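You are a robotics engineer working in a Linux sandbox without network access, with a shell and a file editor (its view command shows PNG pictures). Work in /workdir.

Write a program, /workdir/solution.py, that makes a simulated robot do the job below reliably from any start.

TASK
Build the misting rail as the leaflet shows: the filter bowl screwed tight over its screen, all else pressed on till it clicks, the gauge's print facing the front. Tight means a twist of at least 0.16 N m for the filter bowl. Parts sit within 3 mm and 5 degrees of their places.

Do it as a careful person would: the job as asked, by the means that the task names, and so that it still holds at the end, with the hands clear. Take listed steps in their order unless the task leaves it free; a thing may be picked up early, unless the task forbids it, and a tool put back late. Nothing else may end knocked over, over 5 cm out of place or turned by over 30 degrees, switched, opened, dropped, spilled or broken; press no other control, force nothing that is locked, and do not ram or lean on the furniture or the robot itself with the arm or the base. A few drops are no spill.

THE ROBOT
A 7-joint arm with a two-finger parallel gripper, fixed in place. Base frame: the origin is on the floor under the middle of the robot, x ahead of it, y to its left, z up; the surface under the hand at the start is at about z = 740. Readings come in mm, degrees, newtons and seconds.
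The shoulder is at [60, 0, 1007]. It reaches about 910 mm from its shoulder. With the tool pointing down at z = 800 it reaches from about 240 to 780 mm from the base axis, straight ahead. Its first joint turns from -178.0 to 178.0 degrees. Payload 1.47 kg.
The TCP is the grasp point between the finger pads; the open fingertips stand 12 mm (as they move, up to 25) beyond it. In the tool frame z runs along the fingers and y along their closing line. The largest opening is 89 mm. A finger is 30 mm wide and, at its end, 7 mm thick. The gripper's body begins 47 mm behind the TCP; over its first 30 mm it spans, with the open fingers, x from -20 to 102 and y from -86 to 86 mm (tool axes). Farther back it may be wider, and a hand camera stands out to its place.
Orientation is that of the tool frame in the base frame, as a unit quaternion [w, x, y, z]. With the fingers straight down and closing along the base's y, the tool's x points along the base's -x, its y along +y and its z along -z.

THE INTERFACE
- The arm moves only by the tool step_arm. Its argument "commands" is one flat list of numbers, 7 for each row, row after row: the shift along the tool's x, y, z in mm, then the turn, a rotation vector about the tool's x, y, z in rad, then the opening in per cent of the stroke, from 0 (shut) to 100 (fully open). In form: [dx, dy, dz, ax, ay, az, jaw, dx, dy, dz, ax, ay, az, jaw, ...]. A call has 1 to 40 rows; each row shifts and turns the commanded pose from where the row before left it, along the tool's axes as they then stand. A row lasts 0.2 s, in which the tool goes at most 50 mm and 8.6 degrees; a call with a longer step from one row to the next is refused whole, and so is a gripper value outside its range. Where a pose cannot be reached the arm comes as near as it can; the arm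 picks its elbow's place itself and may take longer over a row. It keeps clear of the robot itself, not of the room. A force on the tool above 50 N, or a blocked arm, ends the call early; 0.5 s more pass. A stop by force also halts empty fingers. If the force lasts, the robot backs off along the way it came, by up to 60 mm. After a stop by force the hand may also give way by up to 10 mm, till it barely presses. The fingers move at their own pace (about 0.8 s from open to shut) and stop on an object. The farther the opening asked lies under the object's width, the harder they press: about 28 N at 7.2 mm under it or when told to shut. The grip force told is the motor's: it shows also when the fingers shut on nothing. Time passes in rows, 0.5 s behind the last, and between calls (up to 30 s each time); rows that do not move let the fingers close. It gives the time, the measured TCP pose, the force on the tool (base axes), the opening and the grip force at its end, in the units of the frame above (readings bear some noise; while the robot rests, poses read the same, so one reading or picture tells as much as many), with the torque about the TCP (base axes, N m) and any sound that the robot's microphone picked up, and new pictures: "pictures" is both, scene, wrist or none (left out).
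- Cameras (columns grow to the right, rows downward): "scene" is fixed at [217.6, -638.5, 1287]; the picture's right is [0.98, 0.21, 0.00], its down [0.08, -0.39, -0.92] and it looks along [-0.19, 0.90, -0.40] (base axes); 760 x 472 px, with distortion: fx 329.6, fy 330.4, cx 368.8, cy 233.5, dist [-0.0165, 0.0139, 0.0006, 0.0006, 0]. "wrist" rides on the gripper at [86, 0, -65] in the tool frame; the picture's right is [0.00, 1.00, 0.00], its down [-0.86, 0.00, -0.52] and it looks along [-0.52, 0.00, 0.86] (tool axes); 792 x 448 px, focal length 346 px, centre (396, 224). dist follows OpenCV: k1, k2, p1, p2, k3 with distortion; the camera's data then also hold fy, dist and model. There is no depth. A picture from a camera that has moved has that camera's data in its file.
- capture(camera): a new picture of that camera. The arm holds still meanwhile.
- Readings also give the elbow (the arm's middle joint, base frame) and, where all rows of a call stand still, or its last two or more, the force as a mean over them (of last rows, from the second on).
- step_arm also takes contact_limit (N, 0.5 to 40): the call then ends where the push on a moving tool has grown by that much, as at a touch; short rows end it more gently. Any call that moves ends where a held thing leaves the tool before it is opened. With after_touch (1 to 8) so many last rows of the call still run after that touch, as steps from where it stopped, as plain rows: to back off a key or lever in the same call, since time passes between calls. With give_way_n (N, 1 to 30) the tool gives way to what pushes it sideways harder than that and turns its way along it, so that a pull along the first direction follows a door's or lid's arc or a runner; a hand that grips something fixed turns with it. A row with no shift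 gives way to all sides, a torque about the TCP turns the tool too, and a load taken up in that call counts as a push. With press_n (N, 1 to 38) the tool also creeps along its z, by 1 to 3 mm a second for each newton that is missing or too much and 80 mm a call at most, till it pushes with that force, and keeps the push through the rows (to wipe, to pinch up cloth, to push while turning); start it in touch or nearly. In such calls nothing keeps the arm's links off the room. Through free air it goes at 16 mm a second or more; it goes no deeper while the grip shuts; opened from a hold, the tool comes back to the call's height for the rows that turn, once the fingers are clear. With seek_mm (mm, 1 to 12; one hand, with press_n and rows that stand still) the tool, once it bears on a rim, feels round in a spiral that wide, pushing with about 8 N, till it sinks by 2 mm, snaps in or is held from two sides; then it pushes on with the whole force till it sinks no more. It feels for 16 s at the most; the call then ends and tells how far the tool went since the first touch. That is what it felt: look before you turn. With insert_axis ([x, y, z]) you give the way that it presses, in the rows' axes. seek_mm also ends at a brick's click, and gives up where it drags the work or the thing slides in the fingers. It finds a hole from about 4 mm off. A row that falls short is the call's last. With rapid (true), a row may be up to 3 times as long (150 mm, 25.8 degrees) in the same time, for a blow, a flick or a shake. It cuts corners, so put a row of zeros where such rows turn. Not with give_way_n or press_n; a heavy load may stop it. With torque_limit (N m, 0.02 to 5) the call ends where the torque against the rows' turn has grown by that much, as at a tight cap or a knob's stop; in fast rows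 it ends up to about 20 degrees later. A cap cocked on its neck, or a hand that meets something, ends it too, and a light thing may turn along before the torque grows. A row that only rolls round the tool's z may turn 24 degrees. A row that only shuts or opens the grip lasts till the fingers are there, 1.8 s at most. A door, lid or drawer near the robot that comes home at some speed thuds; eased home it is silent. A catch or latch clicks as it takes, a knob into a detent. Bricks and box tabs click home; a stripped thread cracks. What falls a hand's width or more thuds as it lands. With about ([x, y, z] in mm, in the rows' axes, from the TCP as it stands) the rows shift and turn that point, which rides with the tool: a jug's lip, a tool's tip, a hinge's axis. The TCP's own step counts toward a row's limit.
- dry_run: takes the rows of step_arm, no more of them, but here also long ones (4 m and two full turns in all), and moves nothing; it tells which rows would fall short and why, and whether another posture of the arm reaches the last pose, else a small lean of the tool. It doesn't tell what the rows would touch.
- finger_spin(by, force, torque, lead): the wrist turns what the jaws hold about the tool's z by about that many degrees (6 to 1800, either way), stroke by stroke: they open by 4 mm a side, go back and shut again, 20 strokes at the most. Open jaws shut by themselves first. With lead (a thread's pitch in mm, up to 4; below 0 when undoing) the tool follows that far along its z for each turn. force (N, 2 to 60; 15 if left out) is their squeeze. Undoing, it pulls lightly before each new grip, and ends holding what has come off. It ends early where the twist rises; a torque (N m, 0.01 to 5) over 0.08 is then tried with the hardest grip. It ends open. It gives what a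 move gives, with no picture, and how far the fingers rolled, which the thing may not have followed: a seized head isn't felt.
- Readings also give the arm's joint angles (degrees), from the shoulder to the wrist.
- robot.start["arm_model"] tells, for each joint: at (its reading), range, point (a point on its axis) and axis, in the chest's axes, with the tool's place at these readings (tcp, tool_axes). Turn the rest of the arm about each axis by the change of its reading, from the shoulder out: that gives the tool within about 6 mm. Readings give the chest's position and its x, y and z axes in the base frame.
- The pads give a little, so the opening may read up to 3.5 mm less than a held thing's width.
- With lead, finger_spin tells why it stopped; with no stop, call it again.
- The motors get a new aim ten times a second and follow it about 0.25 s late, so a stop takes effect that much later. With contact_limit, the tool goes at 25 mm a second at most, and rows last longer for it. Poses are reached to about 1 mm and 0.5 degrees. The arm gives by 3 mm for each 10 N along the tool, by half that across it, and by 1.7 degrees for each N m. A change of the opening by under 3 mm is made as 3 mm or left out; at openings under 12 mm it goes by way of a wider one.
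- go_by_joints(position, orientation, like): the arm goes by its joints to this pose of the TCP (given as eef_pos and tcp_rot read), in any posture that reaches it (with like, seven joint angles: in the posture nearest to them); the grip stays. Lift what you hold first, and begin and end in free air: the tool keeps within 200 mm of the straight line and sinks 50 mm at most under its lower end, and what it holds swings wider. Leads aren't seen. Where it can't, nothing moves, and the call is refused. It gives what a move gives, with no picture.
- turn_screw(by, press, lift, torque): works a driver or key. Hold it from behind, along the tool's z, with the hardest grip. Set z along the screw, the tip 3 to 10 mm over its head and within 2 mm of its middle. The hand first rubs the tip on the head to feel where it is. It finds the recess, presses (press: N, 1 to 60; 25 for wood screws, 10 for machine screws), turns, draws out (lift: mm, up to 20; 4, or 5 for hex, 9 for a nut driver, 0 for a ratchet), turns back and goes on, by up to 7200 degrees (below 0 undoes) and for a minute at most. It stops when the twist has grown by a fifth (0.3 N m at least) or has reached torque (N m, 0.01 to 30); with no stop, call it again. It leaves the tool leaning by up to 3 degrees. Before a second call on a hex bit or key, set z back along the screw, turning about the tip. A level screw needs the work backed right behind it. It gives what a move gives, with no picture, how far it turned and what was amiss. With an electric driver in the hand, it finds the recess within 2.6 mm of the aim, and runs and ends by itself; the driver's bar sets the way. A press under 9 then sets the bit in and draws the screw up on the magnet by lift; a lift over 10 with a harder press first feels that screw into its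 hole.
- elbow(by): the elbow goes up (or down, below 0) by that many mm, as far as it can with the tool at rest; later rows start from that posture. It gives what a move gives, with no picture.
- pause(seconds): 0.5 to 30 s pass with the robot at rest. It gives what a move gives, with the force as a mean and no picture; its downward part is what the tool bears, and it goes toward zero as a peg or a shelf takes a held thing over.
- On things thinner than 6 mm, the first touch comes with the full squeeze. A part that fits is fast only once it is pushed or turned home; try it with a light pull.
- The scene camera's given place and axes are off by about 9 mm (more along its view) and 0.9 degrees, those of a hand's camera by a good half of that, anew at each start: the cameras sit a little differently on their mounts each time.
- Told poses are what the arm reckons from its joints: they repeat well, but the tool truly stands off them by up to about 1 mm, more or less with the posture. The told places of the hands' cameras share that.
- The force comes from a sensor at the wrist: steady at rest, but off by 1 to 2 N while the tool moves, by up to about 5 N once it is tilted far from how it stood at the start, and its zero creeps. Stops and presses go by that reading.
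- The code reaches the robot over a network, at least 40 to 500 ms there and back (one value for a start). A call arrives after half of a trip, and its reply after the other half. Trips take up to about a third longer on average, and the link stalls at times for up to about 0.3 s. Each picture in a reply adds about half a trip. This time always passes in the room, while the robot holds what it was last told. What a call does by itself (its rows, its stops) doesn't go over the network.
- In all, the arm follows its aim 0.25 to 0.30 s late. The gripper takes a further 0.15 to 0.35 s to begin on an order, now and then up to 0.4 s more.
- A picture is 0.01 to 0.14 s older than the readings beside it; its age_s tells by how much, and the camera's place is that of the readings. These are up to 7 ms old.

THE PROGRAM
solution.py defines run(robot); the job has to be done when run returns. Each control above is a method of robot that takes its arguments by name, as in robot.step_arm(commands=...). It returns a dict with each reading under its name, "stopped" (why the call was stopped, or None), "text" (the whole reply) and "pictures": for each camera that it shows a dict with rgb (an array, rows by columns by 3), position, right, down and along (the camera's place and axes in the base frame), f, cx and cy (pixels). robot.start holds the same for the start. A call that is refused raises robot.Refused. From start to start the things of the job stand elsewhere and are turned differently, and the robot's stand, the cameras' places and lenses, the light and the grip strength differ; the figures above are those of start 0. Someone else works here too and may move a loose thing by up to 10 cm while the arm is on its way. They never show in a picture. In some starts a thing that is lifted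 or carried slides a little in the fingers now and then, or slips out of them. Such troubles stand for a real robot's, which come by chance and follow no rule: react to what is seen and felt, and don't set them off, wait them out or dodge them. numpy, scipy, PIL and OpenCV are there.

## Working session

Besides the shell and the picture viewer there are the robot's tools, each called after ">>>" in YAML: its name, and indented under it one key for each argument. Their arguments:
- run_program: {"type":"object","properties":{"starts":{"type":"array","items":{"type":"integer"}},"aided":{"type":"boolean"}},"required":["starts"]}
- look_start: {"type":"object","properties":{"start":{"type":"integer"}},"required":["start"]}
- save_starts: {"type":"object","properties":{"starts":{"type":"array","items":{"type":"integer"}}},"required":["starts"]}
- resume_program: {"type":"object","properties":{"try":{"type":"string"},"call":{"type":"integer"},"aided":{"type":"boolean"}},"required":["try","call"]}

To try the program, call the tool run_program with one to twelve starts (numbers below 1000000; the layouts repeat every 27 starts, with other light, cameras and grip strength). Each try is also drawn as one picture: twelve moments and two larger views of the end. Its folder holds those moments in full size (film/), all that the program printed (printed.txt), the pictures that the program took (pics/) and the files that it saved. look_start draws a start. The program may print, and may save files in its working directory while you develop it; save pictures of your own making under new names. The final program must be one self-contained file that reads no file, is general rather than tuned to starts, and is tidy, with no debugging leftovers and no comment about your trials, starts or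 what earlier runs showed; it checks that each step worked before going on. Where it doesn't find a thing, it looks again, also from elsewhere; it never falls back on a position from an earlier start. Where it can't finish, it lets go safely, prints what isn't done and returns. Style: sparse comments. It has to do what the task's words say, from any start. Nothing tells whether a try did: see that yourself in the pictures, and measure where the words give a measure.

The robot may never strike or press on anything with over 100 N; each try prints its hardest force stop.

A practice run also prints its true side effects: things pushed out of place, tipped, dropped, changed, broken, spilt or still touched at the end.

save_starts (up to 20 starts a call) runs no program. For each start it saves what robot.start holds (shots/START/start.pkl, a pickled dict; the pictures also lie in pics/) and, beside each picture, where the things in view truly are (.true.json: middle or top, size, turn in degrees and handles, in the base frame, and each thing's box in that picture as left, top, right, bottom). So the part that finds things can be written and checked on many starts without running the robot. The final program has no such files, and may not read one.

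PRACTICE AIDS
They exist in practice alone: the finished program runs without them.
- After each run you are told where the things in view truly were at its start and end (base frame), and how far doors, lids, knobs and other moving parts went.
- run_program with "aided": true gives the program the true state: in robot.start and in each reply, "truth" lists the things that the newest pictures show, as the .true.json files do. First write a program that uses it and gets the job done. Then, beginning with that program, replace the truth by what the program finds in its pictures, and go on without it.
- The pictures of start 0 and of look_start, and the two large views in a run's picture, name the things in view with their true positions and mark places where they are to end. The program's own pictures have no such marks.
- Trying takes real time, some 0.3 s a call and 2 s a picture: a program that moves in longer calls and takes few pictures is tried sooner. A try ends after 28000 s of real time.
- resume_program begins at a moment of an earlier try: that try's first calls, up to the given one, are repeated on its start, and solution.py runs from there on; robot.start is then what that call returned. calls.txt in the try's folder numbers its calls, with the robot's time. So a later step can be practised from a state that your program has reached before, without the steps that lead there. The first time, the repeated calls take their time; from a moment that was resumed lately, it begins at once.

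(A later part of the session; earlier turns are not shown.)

```bash
cd /workdir && cat src/1_shapes.py src/2_vision.py
```

```text
"""Builds the misting rail. Lengths are in mm, angles in degrees, forces in N."""
import contextlib
import copy
import functools
import itertools

import cv2
import numpy as np
from scipy import ndimage
from scipy.optimize import least_squares
from scipy.spatial import ConvexHull
from scipy.spatial.transform import Rotation

BENCH = 740.0
RAIL_TOP = 776.0
PEG_FOOT = 755.0
UP = np.array([0.0, 0.0, 1.0])

# Along the manifold: the filter head, then the six spigots.
STATIONS = (-135.1, -80.0, -25.0, 25.0, 67.0, 109.0, 151.0)


class Trouble(Exception):
    """A step did not work out; place is where a part that went missing was last."""

    def __init__(self, message, place=None):
        super().__init__(message)
        self.place = place


def norm(v):
    return np.linalg.norm(v, axis=-1)


def unit(v):
    return v / np.maximum(norm(v), 1e-9)[..., None]


def heading(angle):
    a = np.radians(angle)
    return np.stack([np.cos(a), np.sin(a), 0.0 * a], -1)


def bearing(v):
    return np.degrees(np.arctan2(v[..., 1], v[..., 0]))


def wrap(angle):
    return (angle + 180.0) % 360.0 - 180.0


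def turn(vector):
    return Rotation.from_rotvec(vector, degrees=True).as_matrix()


def turn_between(a, b):
    """The rotation vector from frame a to frame b, in a's axes."""
    return Rotation.from_matrix(a.T @ b).as_rotvec(degrees=True)


def frame(axis):
    """A frame with the given z axis; its x is as near to level as can be."""
    x = np.cross(UP, axis) if abs(axis[2]) < 0.99 else np.cross([0.0, 1.0, 0.0], axis)
    return np.column_stack([unit(x), np.cross(axis, unit(x)), axis])


class Shape:
    """A solid of revolution: rows of radius, height and the colour up to the next row."""

    def __init__(self, rows, bulk, grip=None, clear_from=np.inf, bore=0.0, open_ended=False):
        self.profile = np.array([row[:2] for row in rows], float)
        self.colours = [row[2] for row in rows[:-1]]
        self.bulk = bulk
        self.grip = grip
        self.clear_from = clear_from
        self.bore = bore
        self.radius, self.length = self.profile.max(0)
        self.rims = [row for row in self.profile[int(open_ended):] if row[0] > 0]
        self.rims += [(bore, clear_from)] if bore else []

    def seen(self, points, eye):
        """Which points the solid itself does not hide from the eye."""
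        steps = np.geomspace(0.5, 1.5 * max(self.length, 2 * self.radius), 18)
        ray = points[:, None] + unit(eye - points)[:, None] * steps[:, None]
        heights = self.profile[:, 1] + 1e-6 * np.arange(len(self.profile))
        wall = np.interp(ray[..., 2], heights, self.profile[:, 0], 0, 0)
        out = norm(ray[..., :2])
        return ~((out < wall - 0.12) & (out >= self.bore) & (ray[..., 2] < self.clear_from)).any(1)

    def outline(self, eye, spacing):
        """Points and tangents of the rims and silhouettes that show from the eye."""
        points, tangents = [], []
        for r, z in self.rims:
            angles = np.linspace(0, 360, int(6.3 * r / spacing) + 4, endpoint=False)
            points.append(r * heading(angles) + z * UP)
            tangents.append(heading(angles + 90))
        for (r0, z0), (r1, z1) in zip(self.profile, self.profile[1:]):
            if z1 - z0 < 2:
                continue
            graze = (r0 + (r1 - r0) / (z1 - z0) * (eye[2] - z0)) / max(norm(eye[:2]), 1e-6)
            if abs(graze) >= 1:
                continue
            share = np.linspace(0.08, 0.92, int((z1 - z0) / spacing) + 2)[:, None]
            for side in (-1, 1):
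                out = heading(bearing(eye) + side * np.degrees(np.arccos(graze)))
                edge = out * (r1 - r0) + (z1 - z0) * UP
                points.append(out * r0 + z0 * UP + share * edge)
                tangents.append(np.tile(unit(edge), (len(share), 1)))
        points, tangents = np.vstack(points), np.vstack(tangents)
        shown = self.seen(points, eye)
        return points[shown], tangents[shown]

    def patches(self, eye):
        """For each colour, surface points that face the eye and the area that each shows."""
        found = {}
        out = heading(np.arange(0.0, 360.0, 30.0))
        for (r0, z0), (r1, z1), colour in zip(self.profile, self.profile[1:], self.colours):
            if colour is None:
                continue
            for share in (0.3, 0.7):
                r = r0 + share * (r1 - r0)
                points = r * out + (z0 + share * (z1 - z0)) * UP
                area = r * ((out * (z1 - z0) - (r1 - r0) * UP) * unit(eye - points)).sum(1)
                found.setdefault(colour, []).append(np.column_stack([points, area]))
        for colour, rows in found.items():
            rows = np.vstack(rows)
            rows = rows[rows[:, 3] > 0]
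            rows = rows[self.seen(rows[:, :3], eye)]
            if len(rows):
                yield colour, rows[:, :3], rows[:, 3]


def riser_shape(length, colour):
    rows = [(0, 0, 'dark'), (4.3, 0, colour), (8.45, 0, colour), (8.45, 13, None), (6.4, 13, colour),
            (6.4, length - 6.3, None), (7.9, length - 6.3, colour), (7.9, length, colour),
            (3.85, length, colour), (3.85, length + 9, None), (2.6, length + 12, None), (0, length + 12)]
    return Shape(rows, [(8.5, 0, length), (4, length, length + 12)], grip=(15.8, length - 6.3, length))


def riser_tip_shape(colour):
    rows = [(6.4, 0, colour), (6.4, 10, None), (7.9, 10, colour), (7.9, 16.3, colour), (3.85, 16.3, colour),
            (3.85, 25.3, None), (2.6, 28.3, None), (0, 28.3)]
    return Shape(rows, [(8, 0, 28.3)], open_ended=True)


def nozzle_shape(colour):
    rows = [(0, 0, None), (4.3, 0, colour), (10, 0, colour), (10, 19, colour), (4.8, 24, None),
            (2.7, 24, None), (2.7, 27, None), (0, 27)]
    return Shape(rows, [(10, 0, 21), (5, 21, 27)], grip=(20, 0, 19))


# bulk: cylinders (radius, from, to) that enclose it; grip: the width and the stretch to hold.
SHAPES = {
    'filter screen': Shape(
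        [(0, 0, 'dark'), (5.5, 0, 'light'), (9.6, 0, 'grey'), (9.6, 34, 'light'), (5.5, 34, 'dark'), (0, 34)],
        [(9.6, 0, 34)], grip=(19.2, 0, 34)),
    'filter bowl': Shape(
        [(0, 0, None), (14.8, 0, 'dark'), (19.3, 0, 'dark'), (19.3, 14, None), (18, 14, 'glass'),
         (18, 48, None), (16.5, 53.5, 'glass'), (0, 54)],
        [(19.3, 0, 54)], grip=(38, 0, 49), clear_from=14, bore=14.8),
    'valve wheel': Shape(
        [(0, 0, 'dark'), (4.3, 0, 'red'), (8.8, 0, 'red'), (8.8, 14.5, 'red'), (16.3, 14.5, 'red'),
         (16.3, 23, 'red'), (14.2, 26, 'red'), (0, 26)],
        [(9, 0, 14.5), (16.5, 14.5, 26)], grip=(32.5, 14.5, 23.5)),
    'pressure gauge': Shape(
        [(0, 0, 'dark'), (4.3, 0, 'brass'), (10.2, 0, 'brass'), (10.2, 13.6, 'dark'), (20, 13.6, 'dark'),
         (20, 28.7, None), (17.9, 30, 'light'), (0, 30)],
        [(11, 0, 13.6), (20, 13.6, 30)], grip=(40, 13.6, 28.7)),
    'short riser': riser_shape(55, 'grey'),
    'long riser': riser_shape(95, 'dark'),
    'short riser tip': riser_tip_shape('grey'),
    'long riser tip': riser_tip_shape('dark'),
    'orange nozzle': nozzle_shape('orange'),
    'blue nozzle': nozzle_shape('blue'),
    'filter head': Shape(
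        [(14.2, 0, 'dark'), (14.2, 7.8, 'dark'), (4.85, 7.8, 'dark'), (4.85, 17.7, None), (3, 21, None), (0, 21)],
        [(14.2, 0, 8), (5, 8, 21)]),
    'spigot': Shape(
        [(3.85, 0, 'brass'), (3.85, 9, 'brass'), (2.57, 12, 'brass'), (0, 12)], [(4, 0, 12)]),
}


class Part:
    """A round part; foot is the middle of its lower end and rot's z its axis."""

    def __init__(self, kind, foot, rot):
        self.kind, self.foot, self.rot = kind, np.array(foot, float), rot
        self.shape = SHAPES[kind]

    @property
    def axis(self):
        return self.rot[:, 2]

    @property
    def middle(self):
        return self.foot + self.axis * self.shape.length / 2

    @property
    def lowest(self):
        return self.foot[2] + (self.shape.profile @ [-norm(self.axis[:2]), self.axis[2]]).min()

    def carried(self, pos, rot):
        """This part, given in the frame (pos, rot), in that frame's parent."""
        return Part(self.kind, pos + rot @ self.foot, rot @ self.rot)

    def within(self, pos, rot):
        return Part(self.kind, (self.foot - pos) @ rot, rot.T @ self.rot)

    def nudged(self, shift, spin=(0.0, 0.0, 0.0)):
        rot = turn(spin) @ self.rot
        return Part(self.kind, self.middle + shift - rot[:, 2] * self.shape.length / 2, rot)

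    def distance(self, points):
        offset = points - self.foot
        z = offset @ self.axis
        out = np.sqrt(np.maximum((offset * offset).sum(-1) - z * z, 0))
        return np.min([np.maximum(out - r, np.maximum(low - z, z - high))
                       for r, low, high in self.shape.bulk], 0)


class Block:
    """A box, given by two corners in the frame (origin, rot)."""

    def __init__(self, origin, rot, low, high):
        self.origin, self.rot = origin, rot
        self.low, self.high = np.array(low, float), np.array(high, float)

    def distance(self, points):
        local = (points - self.origin) @ self.rot
        beyond = np.maximum(self.low - local, local - self.high)
        return norm(np.maximum(beyond, 0)) + np.minimum(beyond.max(-1), 0)

    def corners(self):
        return self.origin + np.array(list(itertools.product(*zip(self.low, self.high)))) @ self.rot.T


def column(foot, half_width, height):
    return Block(foot, np.eye(3), (-half_width, -half_width, 0), (half_width, half_width, height))


class Rail:
    """The manifold; its front is at -y when the filter head is at -x."""

    def __init__(self, x, y, yaw):
        self.pose = np.array([x, y, yaw])
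        self.origin, self.rot = np.array([x, y, RAIL_TOP]), turn(yaw * UP)
        self.stations = [Part('spigot' if i else 'filter head', self.origin + s * self.rot[:, 0], self.rot)
                         for i, s in enumerate(STATIONS)]
        self.plate = Block(self.origin, self.rot, (-167, -40, -36), (177, 40, -30))
        self.body = Block(self.origin, self.rot, (-159, -21, -36), (169, 21, 0))
        self.inlet = Block(self.origin, self.rot, (-183, -9, -26), (-160, 9, -6))
        self.solids = [self.plate, self.body, self.inlet] + self.stations


class Strip:
    """The wooden strip on whose pegs the risers come."""

    def __init__(self, centre, yaw):
        origin, rot = np.array([*centre, BENCH]), turn(yaw * UP)
        self.board = Block(origin, rot, (-93, -28, 0), (93, 28, PEG_FOOT - BENCH))
        self.pegs = [origin + along * rot[:, 0] for along in (-66, -22, 22, 66)]
        self.solids = [self.board] + [Block(peg, rot, (-4, -4, 0), (4, 4, 26)) for peg in self.pegs]


def resting(kind, spot, axis, floor=BENCH):
    """The part at rest with its middle over the spot."""
    part = Part(kind, spot - axis * SHAPES[kind].length / 2, frame(axis))
    return part.nudged((floor - part.lowest) * UP)


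def part_spheres(part):
    spheres = []
    for r, low, high in part.shape.bulk:
        inset = min(0.6 * r, (high - low) / 2)
        for z in np.linspace(low + inset, high - inset, int((high - low) / 12) + 2):
            spheres.append((*(part.foot + z * part.axis), np.hypot(r, inset)))
    return np.array(spheres)


def placed(spheres, pos, rot):
    return pos[:, None] + spheres[:, :3] @ rot.transpose(0, 2, 1)


def clearance(centres, radii, solids, cap=40.0):
    """The least gap from each set of spheres to the solids."""
    least = np.full(len(centres), cap)
    if len(centres):
        middle = centres.mean(0)
        spread = norm(centres - middle).max(0) + radii
        for solid in solids:
            near = solid.distance(middle) < spread + cap
            if near.any():
                least = np.minimum(least, (solid.distance(centres[:, near]) - radii[near]).min(1))
    return least


def gap_to(part, solids):
    spheres = part_spheres(part)
    return clearance(spheres[None, :, :3], spheres[:, 3], solids)[0]


# Colours as log brightness, log red/green and log blue/green against the bench: mean, spread.
COLOURS = {
    'red': ((-0.4, 0.88, -0.04), (0.7, 0.42, 0.2)),
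    'orange': ((-0.3, 0.6, -0.66), (0.7, 0.2, 0.3)),
    'blue': ((-0.4, -0.41, 0.52), (0.7, 0.26, 0.24)),
    'brass': ((-0.3, 0.17, -0.55), (1.2, 0.22, 0.42)),
    'nozzle tip': ((-0.9, 0.22, -0.8), (1.2, 0.17, 0.45)),
    'wood': ((-0.15, 0.28, -0.45), (0.6, 0.13, 0.2)),
    'dark': ((-1.05, 0.0, 0.0), (0.55, 0.25, 0.25)),
    'light': ((0.3, 0.0, 0.0), (0.33, 0.15, 0.15)),
    'grey': ((-0.55, 0.0, 0.0), (0.4, 0.17, 0.17)),
    'glass': ((-0.15, -0.02, 0.04), (0.45, 0.12, 0.12)),
}


def fingertip(opening):
    """How far the fingertips stand beyond the TCP."""
    return np.sqrt(54.7 ** 2 - (opening / 2 - 9.4) ** 2) - 30.04


def quaternion_frame(q):
    return Rotation.from_quat(np.roll(q, -1)).as_matrix()


class Camera:
    """What is learnt of the wrist camera: its mounting error and how the bench looks in it."""

    def __init__(self):
        self.mount = np.zeros(6)
        self.bench = np.full(3, 128.0)

    def balance(self, views):
        pixels = np.vstack([v.rgb[:290:4, ::4].reshape(-1, 3) for v in views]) + 8.0
        logs = np.log(pixels)
        centre = np.median(logs, 0)
        for _ in range(8):
            off = logs - centre
            near = (np.abs(off.mean(1)) < 0.3) & (np.ptp(off, axis=1) < 0.08)
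            centre = np.median(logs[near], 0) if near.any() else centre
        self.bench = np.exp(centre)


class View:
    """One picture of the wrist camera."""

    def __init__(self, reply, camera):
        picture = reply['pictures']['wrist']
        self.camera, self.rgb = camera, picture['rgb']
        self.told_pos = np.array(picture['position'], float)
        u, _, vt = np.linalg.svd(np.column_stack([picture['right'], picture['down'], picture['along']]))
        self.told_rot = u @ vt
        self.focal, self.centre = picture['f'], np.array([picture['cx'], picture['cy']]) - 0.5
        self.tool_pos, self.tool_rot = np.array(reply['eef_pos'], float), quaternion_frame(reply['tcp_rot'])
        self.opening = reply['gripper_width']
        self.size = np.array(self.rgb.shape[1::-1])
        self.maps = {}

    def from_tool(self):
        """The same picture, with all places told in the tool frame."""
        view = copy.copy(self)
        view.told_pos, view.told_rot = (self.told_pos - self.tool_pos) @ self.tool_rot, self.tool_rot.T @ self.told_rot
        view.tool_pos, view.tool_rot = np.zeros(3), np.eye(3)
        return view

    def pose(self, mount=None):
        mount = self.camera.mount if mount is None else mount
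        return self.told_pos + self.told_rot @ mount[:3], self.told_rot @ turn(mount[3:])

    def project(self, points, mount=None):
        pos, rot = self.pose(mount)
        local = (points - pos) @ rot
        return self.focal * local[..., :2] / np.maximum(local[..., 2:], 1.0) + self.centre

    def rays(self, pixels):
        flat = (pixels - self.centre) / self.focal
        return np.concatenate([flat, np.ones_like(flat[..., :1])], -1) @ self.pose()[1].T

    def scale(self, point):
        """Pixels for each mm at the point."""
        pos, rot = self.pose()
        return self.focal / max((point - pos) @ rot[:, 2], 1.0)

    def shows(self, points, margin=6):
        """Which points are in the picture and not behind a finger."""
        pixels = self.project(points)
        shown = ((pixels > margin) & (pixels < self.size - margin)).all(-1)
        eye = (self.pose()[0] - self.tool_pos) @ self.tool_rot
        local = (points - self.tool_pos) @ self.tool_rot
        tip = fingertip(self.opening)
        for x in (17, 8, 0, -8, -17):
            share = (eye[0] - x) / np.maximum(eye[0] - local[..., 0], 1e-3)
            y, z = np.abs(eye[1] + share * (local[..., 1] - eye[1])), eye[2] + share * (local[..., 2] - eye[2])
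            beside = y - self.opening / 2
            shown &= ~((share < 1) & (z < tip + 3) & (beside > -1.5) & (beside < 11 + 0.45 * (tip - z))
                       & (np.abs(local[..., 1]) > self.opening / 2 + 2.5))
        return shown

    def map(self, name):
        if name not in self.maps:
            self.maps[name] = self.make_map(name).astype(np.float16)
        return self.maps[name]

    def make_map(self, name):
        rgb, bench = self.rgb.astype(np.float32), np.float32(self.camera.bench)
        if name == 'smooth':
            return cv2.GaussianBlur(np.sqrt((rgb + 4) / bench) * 190, (0, 0), 0.7)
        if name == 'tone':
            ratio = (cv2.GaussianBlur(rgb, (0, 0), 0.6) + 8) / bench
            red, green, blue = np.log(ratio).transpose(2, 0, 1)
            return np.dstack([np.log(ratio.mean(2)), red - green, blue - green])
        if name == 'edge':
            # Edge strength from 0 to 1, as a vector at twice the edge normal's angle.
            dx, dy = (cv2.Sobel(np.float32(self.map('smooth')), -1, *d) / 8 for d in ((1, 0), (0, 1)))
            double = np.dstack([(dx * dx - dy * dy).sum(2), 2 * (dx * dy).sum(2)])
            power = norm(double)[..., None]
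            return double / (power + 1e-6) * np.sqrt(power) / (np.sqrt(power) + 7)
        if name == 'thing':
            return cv2.morphologyEx(np.uint8(self.map('odd') > 0.3), cv2.MORPH_CLOSE, np.ones((9, 9)))
        tone = np.float32(self.map('tone'))
        if name == 'plain':
            return norm(tone / np.float32([0.45, 0.1, 0.1])) < 1
        if name == 'speck':
            yellow = cv2.GaussianBlur(tone[..., 1] - tone[..., 2], (0, 0), 1)
            speck = cv2.morphologyEx(yellow, cv2.MORPH_TOPHAT, np.ones((15, 15)))
            return cv2.dilate(np.clip(speck * 5 - 0.2, 0, 1), np.ones((7, 7)))
        # The rest go by the tone against that of the wider surroundings.
        small = np.uint8(np.clip(cv2.resize(tone, None, fx=0.25, fy=0.25) * 70 + 160, 0, 255))
        contrast = tone - (np.float32(cv2.resize(cv2.medianBlur(small, 31), tuple(self.size))) - 159.5) / 70
        if name == 'tinted':
            return norm(contrast[..., 1:]) > 0.2
        return np.clip(norm(contrast / np.float32([0.6, 0.4, 0.4])) * 1.2 - 0.2, 0, 1)

    def pick(self, image, pixels):
        at = np.clip(np.rint(pixels), 0, self.size - 1).astype(int)
        return np.float32(image[at[..., 1], at[..., 0]])

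    def sample(self, name, pixels):
        """A map's values at the pixels, or how like a colour they are."""
        if name not in COLOURS:
            return self.pick(self.map(name), pixels)
        mean, spread = np.float32(COLOURS[name])
        off = (self.sample('tone', pixels) - mean) / spread
        if name in ('dark', 'light'):
            off[..., 0] *= off[..., 0] * mean[0] < 0
        return 1 / (1 + (off * off).sum(-1) ** 2 / 2)

    def interpolate(self, name, grid):
        """A map's values at a grid of places between the pixels."""
        left, top = np.clip(grid.min((0, 1)) - 3, 0, self.size - 2).astype(int)
        right, bottom = np.clip(grid.max((0, 1)) + 4, 2, self.size).astype(int)
        patch, at = np.float32(self.map(name)[top:bottom, left:right]), np.float32(grid - [left, top])
        return cv2.remap(patch, at[..., 0], at[..., 1], cv2.INTER_CUBIC, borderMode=cv2.BORDER_REPLICATE)

    def normals(self, points, tangents):
        pixels = self.project(points)
        along = unit(self.project(points + 0.1 * tangents) - pixels)
        return pixels, along[:, ::-1] * [-1, 1]

    def edge_offsets(self, pixels, normals, reach):
        """How far along each normal the likeliest edge lies, and its strength."""
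        steps = np.arange(-reach - 1, reach + 1.01, 0.25)
        lines = self.interpolate('smooth', pixels[:, None] + normals[:, None] * steps[:, None])
        slope, steps = norm(lines[:, 4:] - lines[:, :-4]), steps[2:-2]
        peak = (slope[:, 1:-1] >= slope[:, :-2]) & (slope[:, 1:-1] > slope[:, 2:])
        merit = np.minimum(slope[:, 1:-1], 25) * peak * np.exp(-(steps[1:-1] / reach) ** 2)
        best, rows = merit.argmax(1) + 1, np.arange(len(pixels))
        a, b, c = (slope[rows, best + k] for k in (-1, 0, 1))
        offsets = steps[best] + 0.125 * np.clip((a - c) / np.minimum(a - 2 * b + c, -1e-6), -1, 1)
        return offsets, b * (merit.max(1) > 0)


def unhidden(view, points, screens):
    shown = view.shows(points)
    if screens and len(points):
        eye = view.pose()[0]
        ray = points[:, None] + unit(eye - points)[:, None] * np.arange(4.0, min(norm(eye - points[0]), 220), 6)[:, None]
        for solid in screens:
            shown &= (solid.distance(ray) > 0.5).all(1)
    return shown


def outline(view, part, screens=(), pixels_apart=3.0):
    """The part's edges that the view shows, in the part's frame, and their share of all."""
    eye = (view.pose()[0] - part.foot) @ part.rot
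    spacing = max(pixels_apart / view.scale(part.middle), part.shape.radius / 8)
    points, tangents = part.shape.outline(eye, spacing)
    shown = unhidden(view, part.foot + points @ part.rot.T, screens)
    return points[shown], tangents[shown], shown.mean()


def match(view, part, reach=0.0, screens=()):
    """How well the part fits the picture (0 to 1) at the best shift within reach, and that shift."""
    points, tangents, share = outline(view, part, screens)
    if share < 0.45 or len(points) < 8:
        return None, np.zeros(2)
    pixels, normals = view.normals(part.foot + points @ part.rot.T, tangents @ part.rot.T)
    double = np.column_stack([normals[:, 0] ** 2 - normals[:, 1] ** 2, 2 * normals[:, 0] * normals[:, 1]])
    patches = []
    for colour, spots, area in part.shape.patches((view.pose()[0] - part.foot) @ part.rot):
        spots = part.foot + spots @ part.rot.T
        shown = unhidden(view, spots, screens)
        if shown.any():
            weight = area[shown] / np.sqrt(area[shown].sum())
            patches.append((colour, view.project(spots[shown]), weight))
    total = sum(weight.sum() for _, _, weight in patches) + 1e-6

    # Every side of the part has to find its edges.
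    sides = np.maximum((pixels - pixels.mean(0)) @ heading(np.arange(0.0, 360.0, 60.0))[:, :2].T, 0) + 1e-3
    sides /= sides.sum(0)

    # A nozzle's ends look much alike but for its brass tip.
    tip = part.foot + (part.shape.length - 1) * part.axis
    pointed = 'nozzle' in part.kind and part.axis @ unit(view.pose()[0] - tip) > -0.3

    def merit(shifts):
        edges = (view.sample('edge', pixels + shifts[:, None]) * double).sum(2)
        edges = 0.7 * edges.mean(1) + 0.3 * (edges @ sides).min(1)
        colours = sum(view.sample(c, at + shifts[:, None]) @ weight for c, at, weight in patches) / total
        brass = 0.8 + 0.4 * view.sample('nozzle tip', view.project(tip) + shifts) if pointed else 1
        return np.sqrt(np.maximum(edges, 1e-3) * np.maximum(colours, 1e-3)) * brass

    best, reach = np.zeros(2), reach * view.scale(part.middle)
    step = max(1.0, reach / 7)
    while True:
        line = np.arange(-round(reach / step), round(reach / step) + 1) * step
        shifts = best + np.stack(np.meshgrid(line, line), -1).reshape(-1, 2)
        merits = merit(shifts)
        best = shifts[merits.argmax()]
        if step <= 1:
            return float(merits.max()), best
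        reach, step = step, max(1.0, step / 3)


def slid(view, part, shift, ways=np.eye(3)[:2]):
    """The part moved by a shift in the picture; it goes along two ways, by default on its level."""
    slope = view.project(part.middle + ways) - view.project(part.middle)
    damping = (0.12 * view.scale(part.middle)) ** 2 * np.eye(2)
    return part.nudged(np.linalg.solve(slope @ slope.T + damping, slope @ shift) @ ways)


def fit(views, model, spread, reaches=(4, 3, 2, 1.5), screens=()):
    """Fits the edges of model(x) = (parts, camera mount) to the views; x is about 0 +- spread."""
    spread = np.array(spread, float)
    x = np.zeros(len(spread))
    for reach in reaches:
        parts, mount = model(x)
        varied = [model(x + step) for step in 0.01 * np.eye(len(x))]
        slopes, offsets, weights = [], [], []
        for view, (i, part) in itertools.product(views, enumerate(parts)):
            points, tangents, _ = outline(view, part, screens, 2.0)
            if len(points) < 5:
                continue
            world = part.foot + points @ part.rot.T
            normals = view.normals(world, tangents @ part.rot.T)[1]
            pixels = view.project(world, mount)
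            offset, strength = view.edge_offsets(pixels, normals, reach)
            moved = [view.project(p[i].foot + points @ p[i].rot.T, m) for p, m in varied]
            slopes.append(((np.array(moved) - pixels) * normals).sum(2).T / 0.01)
            offsets.append(offset)
            weights.append(np.clip((strength - 3) / 12, 0, 1))
        if not slopes:
            break
        slopes, offsets, weights = np.vstack(slopes), np.concatenate(offsets), np.concatenate(weights)
        prior, step = 4 / spread ** 2, np.zeros(len(x))
        for _ in range(5):
            robust = weights / (1 + ((offsets - slopes @ step) * 3 / reach) ** 2)
            step = np.linalg.solve(slopes.T @ (slopes * robust[:, None]) + np.diag(prior),
                                   slopes.T @ (robust * offsets) - prior * x)
        x += step
    return x


def settle(views, part, screens=(), reaches=(4, 3, 2, 1.5)):
    """Refines the place and heading of a part that is at rest."""
    def model(x):
        return [part.nudged([x[0], x[1], 0.0], x[2] * UP)], None
    spin = 15 if abs(part.axis[2]) < 0.9 else 1e-3
    return model(fit(views, model, (6, 6, spin), reaches, screens))[0][0]
```

```bash
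cd /workdir && cat src/7_job.py
```

```text
TIGHT, PITCH = 0.22, 2.0
SECTORS = ((-10, 110), (-25, 112))
# Where to feel for a pin: across the fingers' closing line, and along it.
PROBES = np.array([(0, 0), (2.5, 0), (-2.5, 0), (0, 2.2), (0, -2.2), (5, 0), (-5, 0),
                   (2.5, 2.2), (-2.5, -2.2), (2.5, -2.2), (-2.5, 2.2), (7.5, 0), (-7.5, 0)])


class Job:
    def __init__(self, robot):
        self.arm = Arm(robot)
        self.kin = self.arm.kin
        self.bench = Bench(self.kin)
        self.last_seen, self.rail_in_doubt, self.setbacks = None, False, 0

    # Looking

    def sweep(self, first, last):
        """Pictures of a sector of the bench, from above and then looking outwards."""
        stops = [(yaw, 490, 1190, 31) for yaw in np.arange(first, last + 1, 30.0)]
        stops += [(yaw, 560, 1250, 56) for yaw in np.arange(last - 8, first - 1, -16.0)]
        views = []
        for yaw, radius, height, lean in stops:
            rot = tool_frame(yaw, lean)
            pos = [*self.kin.shoulder[:2], height] + radius * heading(yaw) - rot @ CAMERA_AT
            with contextlib.suppress(Trouble):
                self.arm.travel(self.kin.solve(pos[None], rot[None])[0][0], self.bench.solids())
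                views.append(self.arm.look())
        return views

    def look_at(self, targets, distance, solids):
        """A picture of each target, steeply from above and each from another side."""
        views = []
        for target in targets:
            joints, cost, rots, sights = self.arm.viewpoints(target, distance, solids)
            cost = cost + 20 * np.maximum(sights[:, 2] + 0.85, 0) + norm(joints - self.arm.joints) / 300
            cost += sum(2 * np.maximum(rots[:, :, 1] @ view.tool_rot[:, 1] + 0.3, 0) for view in views)
            for goal in joints[cost.argsort()[:4]]:
                with contextlib.suppress(Trouble):
                    self.arm.travel(goal, solids)
                    views.append(self.arm.look())
                    break
        return views

    def survey(self):
        arm, bench, views = self.arm, self.bench, []
        low_things = column(BENCH * UP, 2000, 125)
        arm.open(STROKE)
        for sector in SECTORS:
            views += self.sweep(*sector)
            arm.camera.balance(views)
            bench.leaflets = find_leaflets(views)
            rough = find_rail(views, bench.leaflets)
            if rough:
                close = self.look_at([rough.stations[i].foot for i in (1, 4, 2)], 260, bench.leaflets + [low_things])
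                bench.rail = align_rail(close, rough, rough.stations, 14, calibrate=True) if close else None
            if bench.rail:
                break
        else:
            raise Trouble('the manifold was not found')
        bench.leaflets = find_leaflets(views) or bench.leaflets
        if strip := find_strip(views, bench.blocks()):
            close += self.look_at(np.array(strip.pegs[::3]) + 50 * UP, 290, bench.leaflets + [low_things])
        bench.adopt(bench.candidates(views + close, bench.rail.origin, 750))
        bench.chart(views + close)
        close += self.look_at([bench.rail.stations[i].foot for i in (5, 0, 3)], 165, bench.solids())
        bench.rail = align_rail(close, bench.rail, bench.rail.stations, 5, calibrate=True) or bench.rail
        if bench.missing():
            views += close + self.sweep(*SECTORS[1])
            bench.adopt(bench.candidates(views, bench.rail.origin, 750))
            bench.chart(views)

    def locate_rail(self):
        bench = self.bench
        marks = [bench.mark(station) for station in range(len(STATIONS))]
        for distance, reach in ((200, 10), (300, 20)):
            views = self.look_at([marks[1].middle, marks[4].middle], distance, bench.solids())
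            rail = align_rail(views, bench.rail, marks, reach) if views else None
            if rail:
                bench.rail, self.rail_in_doubt = rail, False
                return
        raise Trouble('the manifold is not where it was')

    def examine(self, part, merit):
        """A closer look at what may be a lost part; gives its merit and its pose."""
        bench, height = self.bench, max(SHAPES[kind].length for kind in self.bench.missing()) + PEG_FOOT - BENCH
        spot = np.array([*part.middle[:2], RAIL_TOP if part.lowest > RAIL_TOP - 1 else BENCH])
        views = self.look_at([part.middle] * 3, 140 + height, bench.solids() + [column(spot, 100, height)])
        if len(views) < 2:
            return merit, part
        poses = [part, *rests(part.kind, spot, unusual=True)]
        merit, seen = best_rest(views, poses, 20, bench.fixed() + bench.loose, anyhow=True)
        return merit - bench.doubt(part) / 2, seen

    def follow_up(self, views, centre, radius, spots=None):
        """Examines the likeliest places where the views may show a lost part."""
        bench = self.bench
        for merit, part in bench.candidates(views, centre, radius, unusual=True, spots=spots)[:4]:
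            if merit > 0.24 and bench.wants(merit, part):
                bench.adopt([self.examine(part, merit)], least=max(0.42 - 0.02 * self.setbacks, 0.34))
                if bench.wants(0.0, part):
                    bench.doubted.append(part)

    def search(self, kind):
        """Looks for a part that is lost, first near where it was last and then everywhere."""
        bench = self.bench
        if kind in bench.missing() and self.last_seen is not None:
            self.make_room(STROKE)
            centre = np.array([*self.last_seen[:2], BENCH])
            views = self.look_at([centre] * 3, 330, bench.solids() + [column(centre, 160, 125)])
            self.follow_up(views, centre, 260)
            if kind in bench.missing():
                self.follow_up(views, centre, 140, bench.all_spots(centre))
        for sector in SECTORS:
            if kind in bench.missing():
                self.make_room(STROKE)
                self.follow_up(self.sweep(*sector), bench.rail.origin, 900)

    def find(self, kind):
        """The loose part of this kind that is easiest to take."""
        bench = self.bench
        self.search(kind)
        parts = [part for part in bench.loose if part.kind == kind]
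        if not parts:
            raise Trouble(f'the {kind} was not found')
        ways = holds(kind)
        return min(parts, key=lambda part: grasp_costs(self.kin, part, ways, bench.obstacles(part))[0].min())

    def replace(self, part, seen):
        self.bench.loose[self.bench.loose.index(part)] = seen
        return seen

    def lose(self, part, why):
        self.bench.loose.remove(part)
        raise Trouble(f'the {part.kind} {why}', part.middle)

    def miss(self, part, why='is not where it was seen'):
        self.bench.doubted.append(part)
        self.lose(part, why)

    def confirm(self, part, slack):
        """The part as seen from just above it, and whether that is much as expected."""
        merit, seen = sight(self.arm.look(), part, 14, self.bench.fixed())
        if merit < 0.28:
            self.miss(part)
        if part.kind == 'filter screen' and seen.axis @ part.axis < 0:
            seen = seen.nudged(0.0, 180 * UP)  # Its two ends are alike.
        near = norm(seen.middle - part.middle) < slack and norm(turn_between(seen.rot, part.rot)) < 2 * slack
        return self.replace(part, seen), near

    def inspect_gauge(self, gauge):
        views = self.look_at([gauge.middle] * 2, 170, self.bench.solids())
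        merit, seen = best_rest(views, [gauge], 12, self.bench.fixed())
        if merit < 0.28:
            self.miss(gauge)
        return self.replace(gauge, read_dial(views, seen))

    # Handling

    def make_room(self, opening):
        """Sets the fingers' opening where they touch nothing in doing so."""
        arm = self.arm
        swept = np.vstack([hand_spheres(width) for width in np.linspace(arm.opening, opening, 4)])
        if abs(opening - arm.opening) > 1.5 and self.kin.gaps(arm.joints[None], swept, self.bench.solids())[0] < 4:
            self.rise()
        arm.open(opening)

    def approach(self, above, opening):
        self.make_room(opening)
        self.arm.travel(above, self.bench.solids())

    def lower(self, pos, rot, slack):
        """Goes down onto a grasp; tells whether it got there."""
        arm = self.arm
        arm.home_in(pos + 0.7 * LIFT * way_out(rot), rot)
        if arm.feel(pos):
            arm.glide(arm.pos + way_out(rot))
        return norm(arm.pos - pos) < slack

    def rise(self):
        self.arm.glide(self.arm.pos + LIFT * (UP if self.arm.held else way_out(self.arm.rot)), stride=8)

    def take(self, part, seat=None, keep_off=()):
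        """Picks a part up; gives its hold, and where to set it down if it cannot go to its seat yet."""
        arm, bench = self.arm, self.bench
        if seat and part.kind == 'pressure gauge' and part.axis[2] > 0.9:
            part = self.inspect_gauge(part)
        for slack in (5, 5, 7, 9, 12):
            plan = bench.plan(part, seat, keep_off)
            if not plan or len(keep_off) > 3:
                self.dislodge(part, keep_off)
                continue
            hold, roll, above, stop = plan
            blockers = [other for other in bench.loose if other is not part
                        and np.isinf(grasp_costs(self.kin, part, [hold], [(other, np.inf)], roll[None])[0].min())]
            if blockers:
                self.move_aside(blockers[0], [self.corridor(part, above), *keep_off])
                continue
            self.approach(above, hold.width + SPARE)
            part, as_planned = self.confirm(part, slack)
            if as_planned:
                break
        else:
            raise Trouble(f'no grasp of the {part.kind} was found')
        if not self.lower(*hold.tool_pose(part, roll), slack=3.5):
            bench.balked.append((part, arm.rot))
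            self.lose(part, 'does not let the fingers round it')
        arm.shut()
        narrowest = min(hold.width, part.shape.grip[0], part.shape.length) if hold.skew else hold.width
        if not narrowest - 4 < arm.opening < hold.width + 3:
            arm.open(hold.width + SPARE)
            self.miss(part)
        bench.loose.remove(part)
        held = part.within(arm.pos, arm.rot)
        if not hold.skew:
            held = held.nudged([0, -held.middle[1], 0], np.degrees(np.cross(held.axis, held.axis * [1, 0, 1])))
        arm.held, arm.held_width = held, narrowest
        self.rise()
        return Hold(Part(part.kind, hold.part.foot, hold.part.rot @ roll.T), hold.width), stop

    def touch(self, pos, rot):
        """Sets the fingertips on something that is expected at this pose; gives the force at rest, or None."""
        self.arm.home_in(pos + 12 * UP, rot)
        zero = self.arm.force
        return zero if self.arm.feel(pos - 7 * UP, limit=3) else None

    def clear_around(self, part, keep_off):
        """Moves aside the neighbour that most crowds the hand over a part."""
        gaps = {other: other.distance(part.middle + 80 * UP) for other in self.bench.loose if other is not part}
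        if len(keep_off) > 2 or min(gaps.values(), default=np.inf) > 130:
            self.miss(part, 'cannot be taken where it was seen')
        self.move_aside(min(gaps, key=gaps.get), [column(part.middle - 30 * UP, 90, 120), *keep_off])

    def dislodge(self, part, keep_off):
        """Drags a part that the fingers cannot get round, which then has to be found anew."""
        arm, plan = self.arm, self.bench.plan_drag(part)
        if not plan:
            return self.clear_around(part, keep_off)
        above, pose, shift = plan
        self.bench.dragged.append((part, shift))
        self.approach(above, 0.0)
        zero = self.touch(*pose)
        if zero is not None:
            arm.bear(4, zero)
            arm.send(arm.rows_to(arm.pos + shift, arm.rot, 1.3), press_n=5, give_way_n=10,
                     insert_axis=(-UP @ arm.rot).tolist())
            arm.rest()
        self.rise()
        self.lose(part, 'had to be dragged clear')

    def corridor(self, part, joints):
        """The space between a part and the wrist that reaches for it."""
        wrist = self.kin.forward(joints[None])[2][0, 5] - part.middle
        return Block(part.middle, turn(bearing(wrist) * UP), (-50, -90, -100), (norm(wrist[:2]) + 80, 90, 200))

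    def move_aside(self, part, keep_off):
        self.set_down(*self.take(part, None, keep_off))

    def carry(self, hold, goal, rolls=ROLLS):
        """Brings the held part above a goal; gives the goal as rolled to suit the hand."""
        cost, above = grasp_costs(self.kin, goal, [hold], self.bench.obstacles(), rolls)
        cost = cost[0] + norm(above[0] - self.arm.joints) / 300
        if not np.isfinite(cost.min()):
            raise Trouble(f'the {goal.kind} cannot be brought to its place')
        self.arm.travel(above[0, cost.argmin()], self.bench.solids())
        return Part(goal.kind, goal.foot, goal.rot @ rolls[cost.argmin()])

    def free_shifts(self, shifts):
        """Those of the shifts that the tool can make without coming near anything."""
        arm = self.arm
        places = arm.pos + np.vstack([share * shifts for share in (0.35, 0.7, 1)])
        joints, cost = self.kin.solve(places, np.tile(arm.rot, (len(places), 1, 1)), arm.joints)
        free = np.isfinite(cost) & (self.kin.gaps(joints, arm.spheres(), self.bench.solids()) > 4)
        return shifts[free.reshape(3, -1).all(0) | (norm(shifts) == 0)]

    def check_held(self):
        """Notes how the part sits in the fingers; where it seems to have slid, against two backgrounds."""
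        arm, view = self.arm, self.arm.look()
        seen = sight_held([view], arm.held)
        if norm(seen.foot - arm.held.foot) > 2.5 or norm(seen.axis - arm.held.axis) > 0.08:
            shifts = [side * arm.rot[:, 1] + up * UP for up in (10, 40) for side in (30, -30, 18, -18)] + [40 * UP]
            for shift in self.free_shifts(np.array(shifts))[:1]:
                arm.glide(view.tool_pos + shift)
                seen = sight_held([view, arm.look()], arm.held)
                arm.glide(view.tool_pos)
        arm.held = seen
        return view

    def aim(self, goal, height):
        """Puts the held part right over the goal."""
        rot = goal.rot @ self.arm.held.rot.T
        self.arm.home_in(goal.foot + height * UP - rot @ self.arm.held.foot, rot)

    def let_go(self, zero):
        self.arm.bear(0.5, zero)
        self.arm.open(self.arm.opening + SPARE)
        self.rise()

    def set_down(self, hold, stop):
        arm = self.arm
        stop = self.carry(hold, stop)
        if not hold.skew:
            self.check_held()
        self.aim(stop, 15)
        zero = arm.force
        arm.feel(arm.pos - 24 * UP, limit=3)
        self.bench.loose.append(resting(stop.kind, arm.held.carried(arm.pos, arm.rot).middle, stop.axis))
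        self.let_go(zero)

    def put_back(self):
        """Sets down a part that is still held after a setback, from a little above if the fingers are in the way."""
        arm, bench = self.arm, self.bench
        hold, part = Hold(arm.held, arm.held_width), arm.held.carried(arm.pos, arm.rot)
        axes = (UP, *heading(np.arange(0.0, 360.0, 45.0)))
        for drop in (0, 4, 10, 20):
            stops = [resting(part.kind, spot, axis, BENCH + drop) for spot in bench.free_spots(part) for axis in axes]
            costs = [grasp_costs(self.kin, stop, [hold], bench.obstacles())[0].min() + 4 * (stop.axis[2] < 0.5)
                     for stop in stops]
            if np.isfinite(min(costs, default=np.inf)):
                return self.set_down(hold, stops[np.argmin(costs)])
        raise Trouble(f'there is nowhere to set the {part.kind} down')

    # Fitting

    def side_views(self, view, thing):
        """Places near the tool's own from which the held part hides least of a thing, the best first."""
        arm = self.arm
        shifts = self.free_shifts(np.arange(-40.0, 41.0, 10.0)[:, None] * np.cross(arm.rot[:, 1], UP))
        held = [arm.held.carried(arm.pos, arm.rot)]
        return [arm.pos + shift for shift in sorted(
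            shifts, key=lambda shift: norm(shift) / 200 - outline(view, thing.nudged(-shift), held)[2])]

    def sight_support(self, station):
        """Where the thing that takes the held part stands, against where it was expected."""
        arm, support, offsets = self.arm, self.bench.mark(station), []
        view = self.check_held()
        for pos in self.side_views(view, support)[:3]:
            if norm(pos - arm.pos) > 3:
                arm.glide(pos)
                view = self.check_held()
            screens = [arm.held.carried(view.tool_pos, view.tool_rot)]
            merit, shift = match(view, support, 6, screens)
            if merit and merit > 0.3:
                offset = settle([view], slid(view, support, shift), screens, (3, 2, 1.5)).foot - support.foot
                # A large offset counts only once a second view bears it out.
                if any(norm(offset - other) < 1.5 for other in [0.0, *offsets]):
                    return offset, view
                offsets.append(offset)
        if not offsets and self.setbacks < 2:
            raise Trouble('the place on the manifold cannot be seen')
        return np.zeros(3), view

    def height_over(self, seat):
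        return self.arm.held.carried(self.arm.pos, self.arm.rot).foot[2] - seat.foot[2]

    def caught(self, zero):
        """Whether the held part is on a pin, which keeps it from going to either side."""
        self.arm.bear(0, zero)
        return all(self.arm.hemmed_in(side * self.arm.rot[:, 1], zero) for side in (1, -1))

    def probe(self, seat, clear, place):
        """Lowers the held part a little beside its seat; gives the force at rest and the height where it stops."""
        arm, closing = self.arm, self.arm.rot[:, 1]
        self.aim(seat.nudged(place @ np.array([np.cross(closing, UP), closing])), clear)
        zero = arm.force
        arm.feel(arm.pos - (clear + 6) * UP, limit=3)
        arm.bear(5, zero, lambda: self.height_over(seat) < -7)
        return zero, self.height_over(seat)

    def seat_held(self, seat, clear):
        """Lowers the held part onto its pin, feeling round for it if need be; gives the force at rest."""
        arm, heights = self.arm, []
        sitting, plainly = (7.3, 1.5) if 'bowl' in seat.kind else (4.5, 2.5)
        for place in PROBES:
            zero, height = self.probe(seat, clear, place)
            if height < -7:
                break
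            heights.append(height)
            if -3 < height < max(sitting, max(heights) - plainly) or (height < clear - 2.5 and self.caught(zero)):
                return zero
            if arm.feel(arm.pos + (clear - height) * UP, limit=6):
                # It does not lift off, so it has taken hold.
                arm.bear(5, zero)
                return zero
            # Where the part went plainly deeper than here, it was on the pin.
            if min(heights) < height - plainly:
                return self.probe(seat, clear, PROBES[np.argmin(heights)])[0]
        raise Trouble(f'the {seat.kind} does not go onto its place')

    def press_home(self, zero, force, depth):
        """Presses till a click, by that depth at most, and then a little on; tells whether there was one."""
        arm = self.arm
        clicks, lowest = arm.clicks, arm.pos[2] - depth
        arm.bear(force, zero, lambda: arm.clicks > clicks or arm.pos[2] < lowest)
        if arm.clicks > clicks:
            lowest = arm.pos[2] - 3
            arm.bear(16, zero, lambda: (arm.force - zero)[2] > 15 or arm.pos[2] < lowest)
        return arm.clicks > clicks

    def press_on_top(self, part):
        """Presses a part home with the shut fingers."""
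        arm, clicks = self.arm, self.arm.clicks
        ways = [touch_hold(part.kind, lean, -7.5 * np.sign(lean), abs(lean) / 5) for lean in (0, 15, -15, 30, -30)]
        cost, above, pose = self.bench.plan_touch(part, ways, [part.foot + part.shape.length * UP])
        if np.isinf(cost):
            return False
        self.approach(above, 0.0)
        zero = self.touch(*pose)
        if zero is not None:
            self.press_home(zero, 36, 10)
            arm.nudge(15 * UP)
        self.rise()
        return arm.clicks > clicks

    def spin(self, **how):
        """Turns what the fingers hold; tells whether that ended at the torque asked for."""
        reply = self.arm.call('finger_spin', force=15, **how)
        self.arm.jaw = 100 * self.arm.opening / STROKE
        return 'torque asked' in str(reply['stopped'])

    def screw_tight(self, seat, zero):
        """Screws the bowl down from where it rests on its thread; tells whether it is tight and home."""
        arm = self.arm
        off_centre, arm.held = norm((arm.pos - seat.foot)[:2]), None
        if off_centre > 2.5 or norm(arm.rot[:2, 2]) > 0.04:
            arm.bear(0.5, zero)
            arm.open(arm.opening + 2 * SPARE)
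            arm.home_in(seat.foot + 46 * UP, tool_frame(bearing(arm.rot[:, 0])))
        # A thread that binds at once is crossed.
        crossed = self.spin(by=400, torque=TIGHT, lead=PITCH)
        if crossed:
            self.spin(by=-580, lead=-PITCH)
        tight = not crossed and any(self.spin(by=700, torque=TIGHT, lead=PITCH) for _ in range(4))
        arm.open(seat.shape.grip[0] + SPARE)
        self.rise()
        return tight

    def fit(self, hold):
        arm, bench = self.arm, self.bench
        kind, station, _ = STEPS[bench.done]
        seat, support = bench.seat(bench.done), bench.top(station)
        clear = support.foot[2] + support.shape.length - seat.foot[2] + 5
        raised = max(clear + 12 - LIFT, 0) * UP
        keyed = kind == 'pressure gauge'
        seat = self.carry(hold, seat.nudged(raised), ROLLS[:1] if keyed else ROLLS).nudged(-raised)
        self.rail_in_doubt = True
        offset, view = self.sight_support(station)
        if keyed:
            # Where glare hides the print, the reading from the bench stands.
            with contextlib.suppress(Trouble):
                pose = view.tool_pos, view.tool_rot
                arm.held = read_dial([view], arm.held.carried(*pose)).within(*pose)
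        seat, clicks = seat.nudged(offset), arm.clicks
        zero = self.seat_held(seat, clear)
        if kind == 'filter bowl':
            home = self.screw_tight(seat, zero)
        elif kind == 'filter screen':
            self.press_home(zero, 9, self.height_over(seat) + 4)
            home = self.height_over(seat) < 7
            self.let_go(zero)
        else:
            home = arm.clicks > clicks or self.press_home(zero, 30, max(self.height_over(seat), 2) + 4)
            if not home and (arm.force - zero)[2] < 6:
                raise Trouble(f'the {kind} slid off its place')
            self.let_go(zero)
        bench.loose.append(seat)
        if not home and ('filter' in kind or not self.press_on_top(seat)):
            raise Trouble(f'the {kind} did not go home')
        bench.loose.remove(seat)
        self.rail_in_doubt = False
        bench.done += 1

    def draw_rail_nearer(self):
        """Slides the manifold till the hand can stand straight over the filter head."""
        arm, bench = self.arm, self.bench
        reach = self.kin.reach_down(RAIL_TOP + 110)
        if self.kin.radius(bench.rail.stations[0].foot) < reach - 3:
            return
        shift, blockers, area = bench.plan_slide(reach - 12)
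        for part in blockers:
            self.move_aside(part, [area])
        rail, width = bench.rail, 42.0
        hand, options = hand_spheres(width + 2 * SPARE, width), []
        others = [solid for solid in bench.solids() if solid not in rail.solids]
        for along, way, lean in itertools.product(range(-100, 121, 20), (0, 180), (0, -15, 15, -30, 30)):
            rot = tool_frame(rail.pose[2] + way, lean)
            pos = rail.origin + along * rail.rot[:, 0] - (23 - 0.25 * abs(lean)) * UP - fingertip(width) * rot[:, 2]
            poses = np.array([pos + LIFT * UP, pos, pos + shift / 2, pos + shift, pos + shift + LIFT * UP])
            joints, cost = self.kin.solve(poses, np.tile(rot, (len(poses), 1, 1)))
            gap = clearance(*self.kin.spheres(joints, hand), others).min()
            options.append((cost.max() + abs(along) / 10 + abs(lean) / 15 + crowding(gap - 4, np.inf), joints[0], pos, rot))
        cost, above, pos, rot = min(options, key=lambda option: option[0])
        if np.isinf(cost):
            raise Trouble('the manifold cannot be gripped')
        self.approach(above, width + 2 * SPARE)
        zero = arm.force
        if not self.lower(pos, rot, slack=4):
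            raise Trouble('the fingers did not get round the manifold')
        arm.shut()
        start = arm.pos
        if abs(arm.opening - width) < 6:
            for _ in range(3):
                if norm((start + shift - arm.pos)[:2]) > 3:
                    arm.glide(arm.pos + (start + shift - arm.pos) * [1, 1, 0], stride=4)
                    arm.bear(0, zero)
            bench.rail = Rail(*(rail.pose + (arm.pos - start) * [1, 1, 0]))
        arm.open(width + 2 * SPARE)
        self.rise()
        self.locate_rail()
        if self.kin.radius(bench.rail.stations[0].foot) > reach - 3:
            raise Trouble('the filter head is still too far')

    def next_step(self):
        bench = self.bench
        if self.arm.held:
            self.put_back()
        if self.rail_in_doubt:
            self.locate_rail()
        if bench.done == 0:
            self.draw_rail_nearer()
        for _ in range(6):
            hold, stop = self.take(self.find(STEPS[bench.done][0]), bench.seat(bench.done))
            if stop is None:
                return self.fit(hold)
            self.set_down(hold, stop)
        raise Trouble('no grip was found in which to fit the part')

    @contextlib.contextmanager
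    def attempt(self):
        """Lets a step fail, noting why, and where a part went missing."""
        try:
            yield
        except Trouble as trouble:
            print(f'Setback: {trouble}.')
            self.last_seen = self.last_seen if trouble.place is None else trouble.place

    def back_off(self):
        arm = self.arm
        arm.rest()
        if arm.pos[2] < RAIL_TOP + 180:
            arm.feel(arm.pos + LIFT * (UP if arm.held else way_out(arm.rot)), limit=12)

    def withdraw(self):
        """Lets go of what may still be held, and takes the hand clear."""
        arm = self.arm
        with self.attempt():
            if arm.held:
                self.put_back()
        with self.attempt():
            if arm.held:
                zero = arm.force
                arm.feel(np.array([*arm.pos[:2], BENCH]), limit=3, stride=12)
                self.let_go(zero)
        for goal in arm.raised(arm.joints)[::-1]:
            with contextlib.suppress(Trouble):
                return arm.travel(goal, self.bench.solids())

    def build(self):
        bench = self.bench
        with self.attempt():
            self.survey()
        while bench.clutter and bench.done < len(STEPS) and self.setbacks < 10:
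            done = bench.done
            with self.attempt():
                self.next_step()
            self.setbacks = 0 if bench.done > done else self.setbacks + 1
            if self.setbacks:
                with self.attempt():
                    self.back_off()


def run(robot):
    job = Job(robot)
    job.build()
    job.withdraw()
    left = [kind for kind, _, _ in STEPS[job.bench.done:]]
    print('Not fitted: ' + ', '.join(left) if left else 'The misting rail is built.')
```

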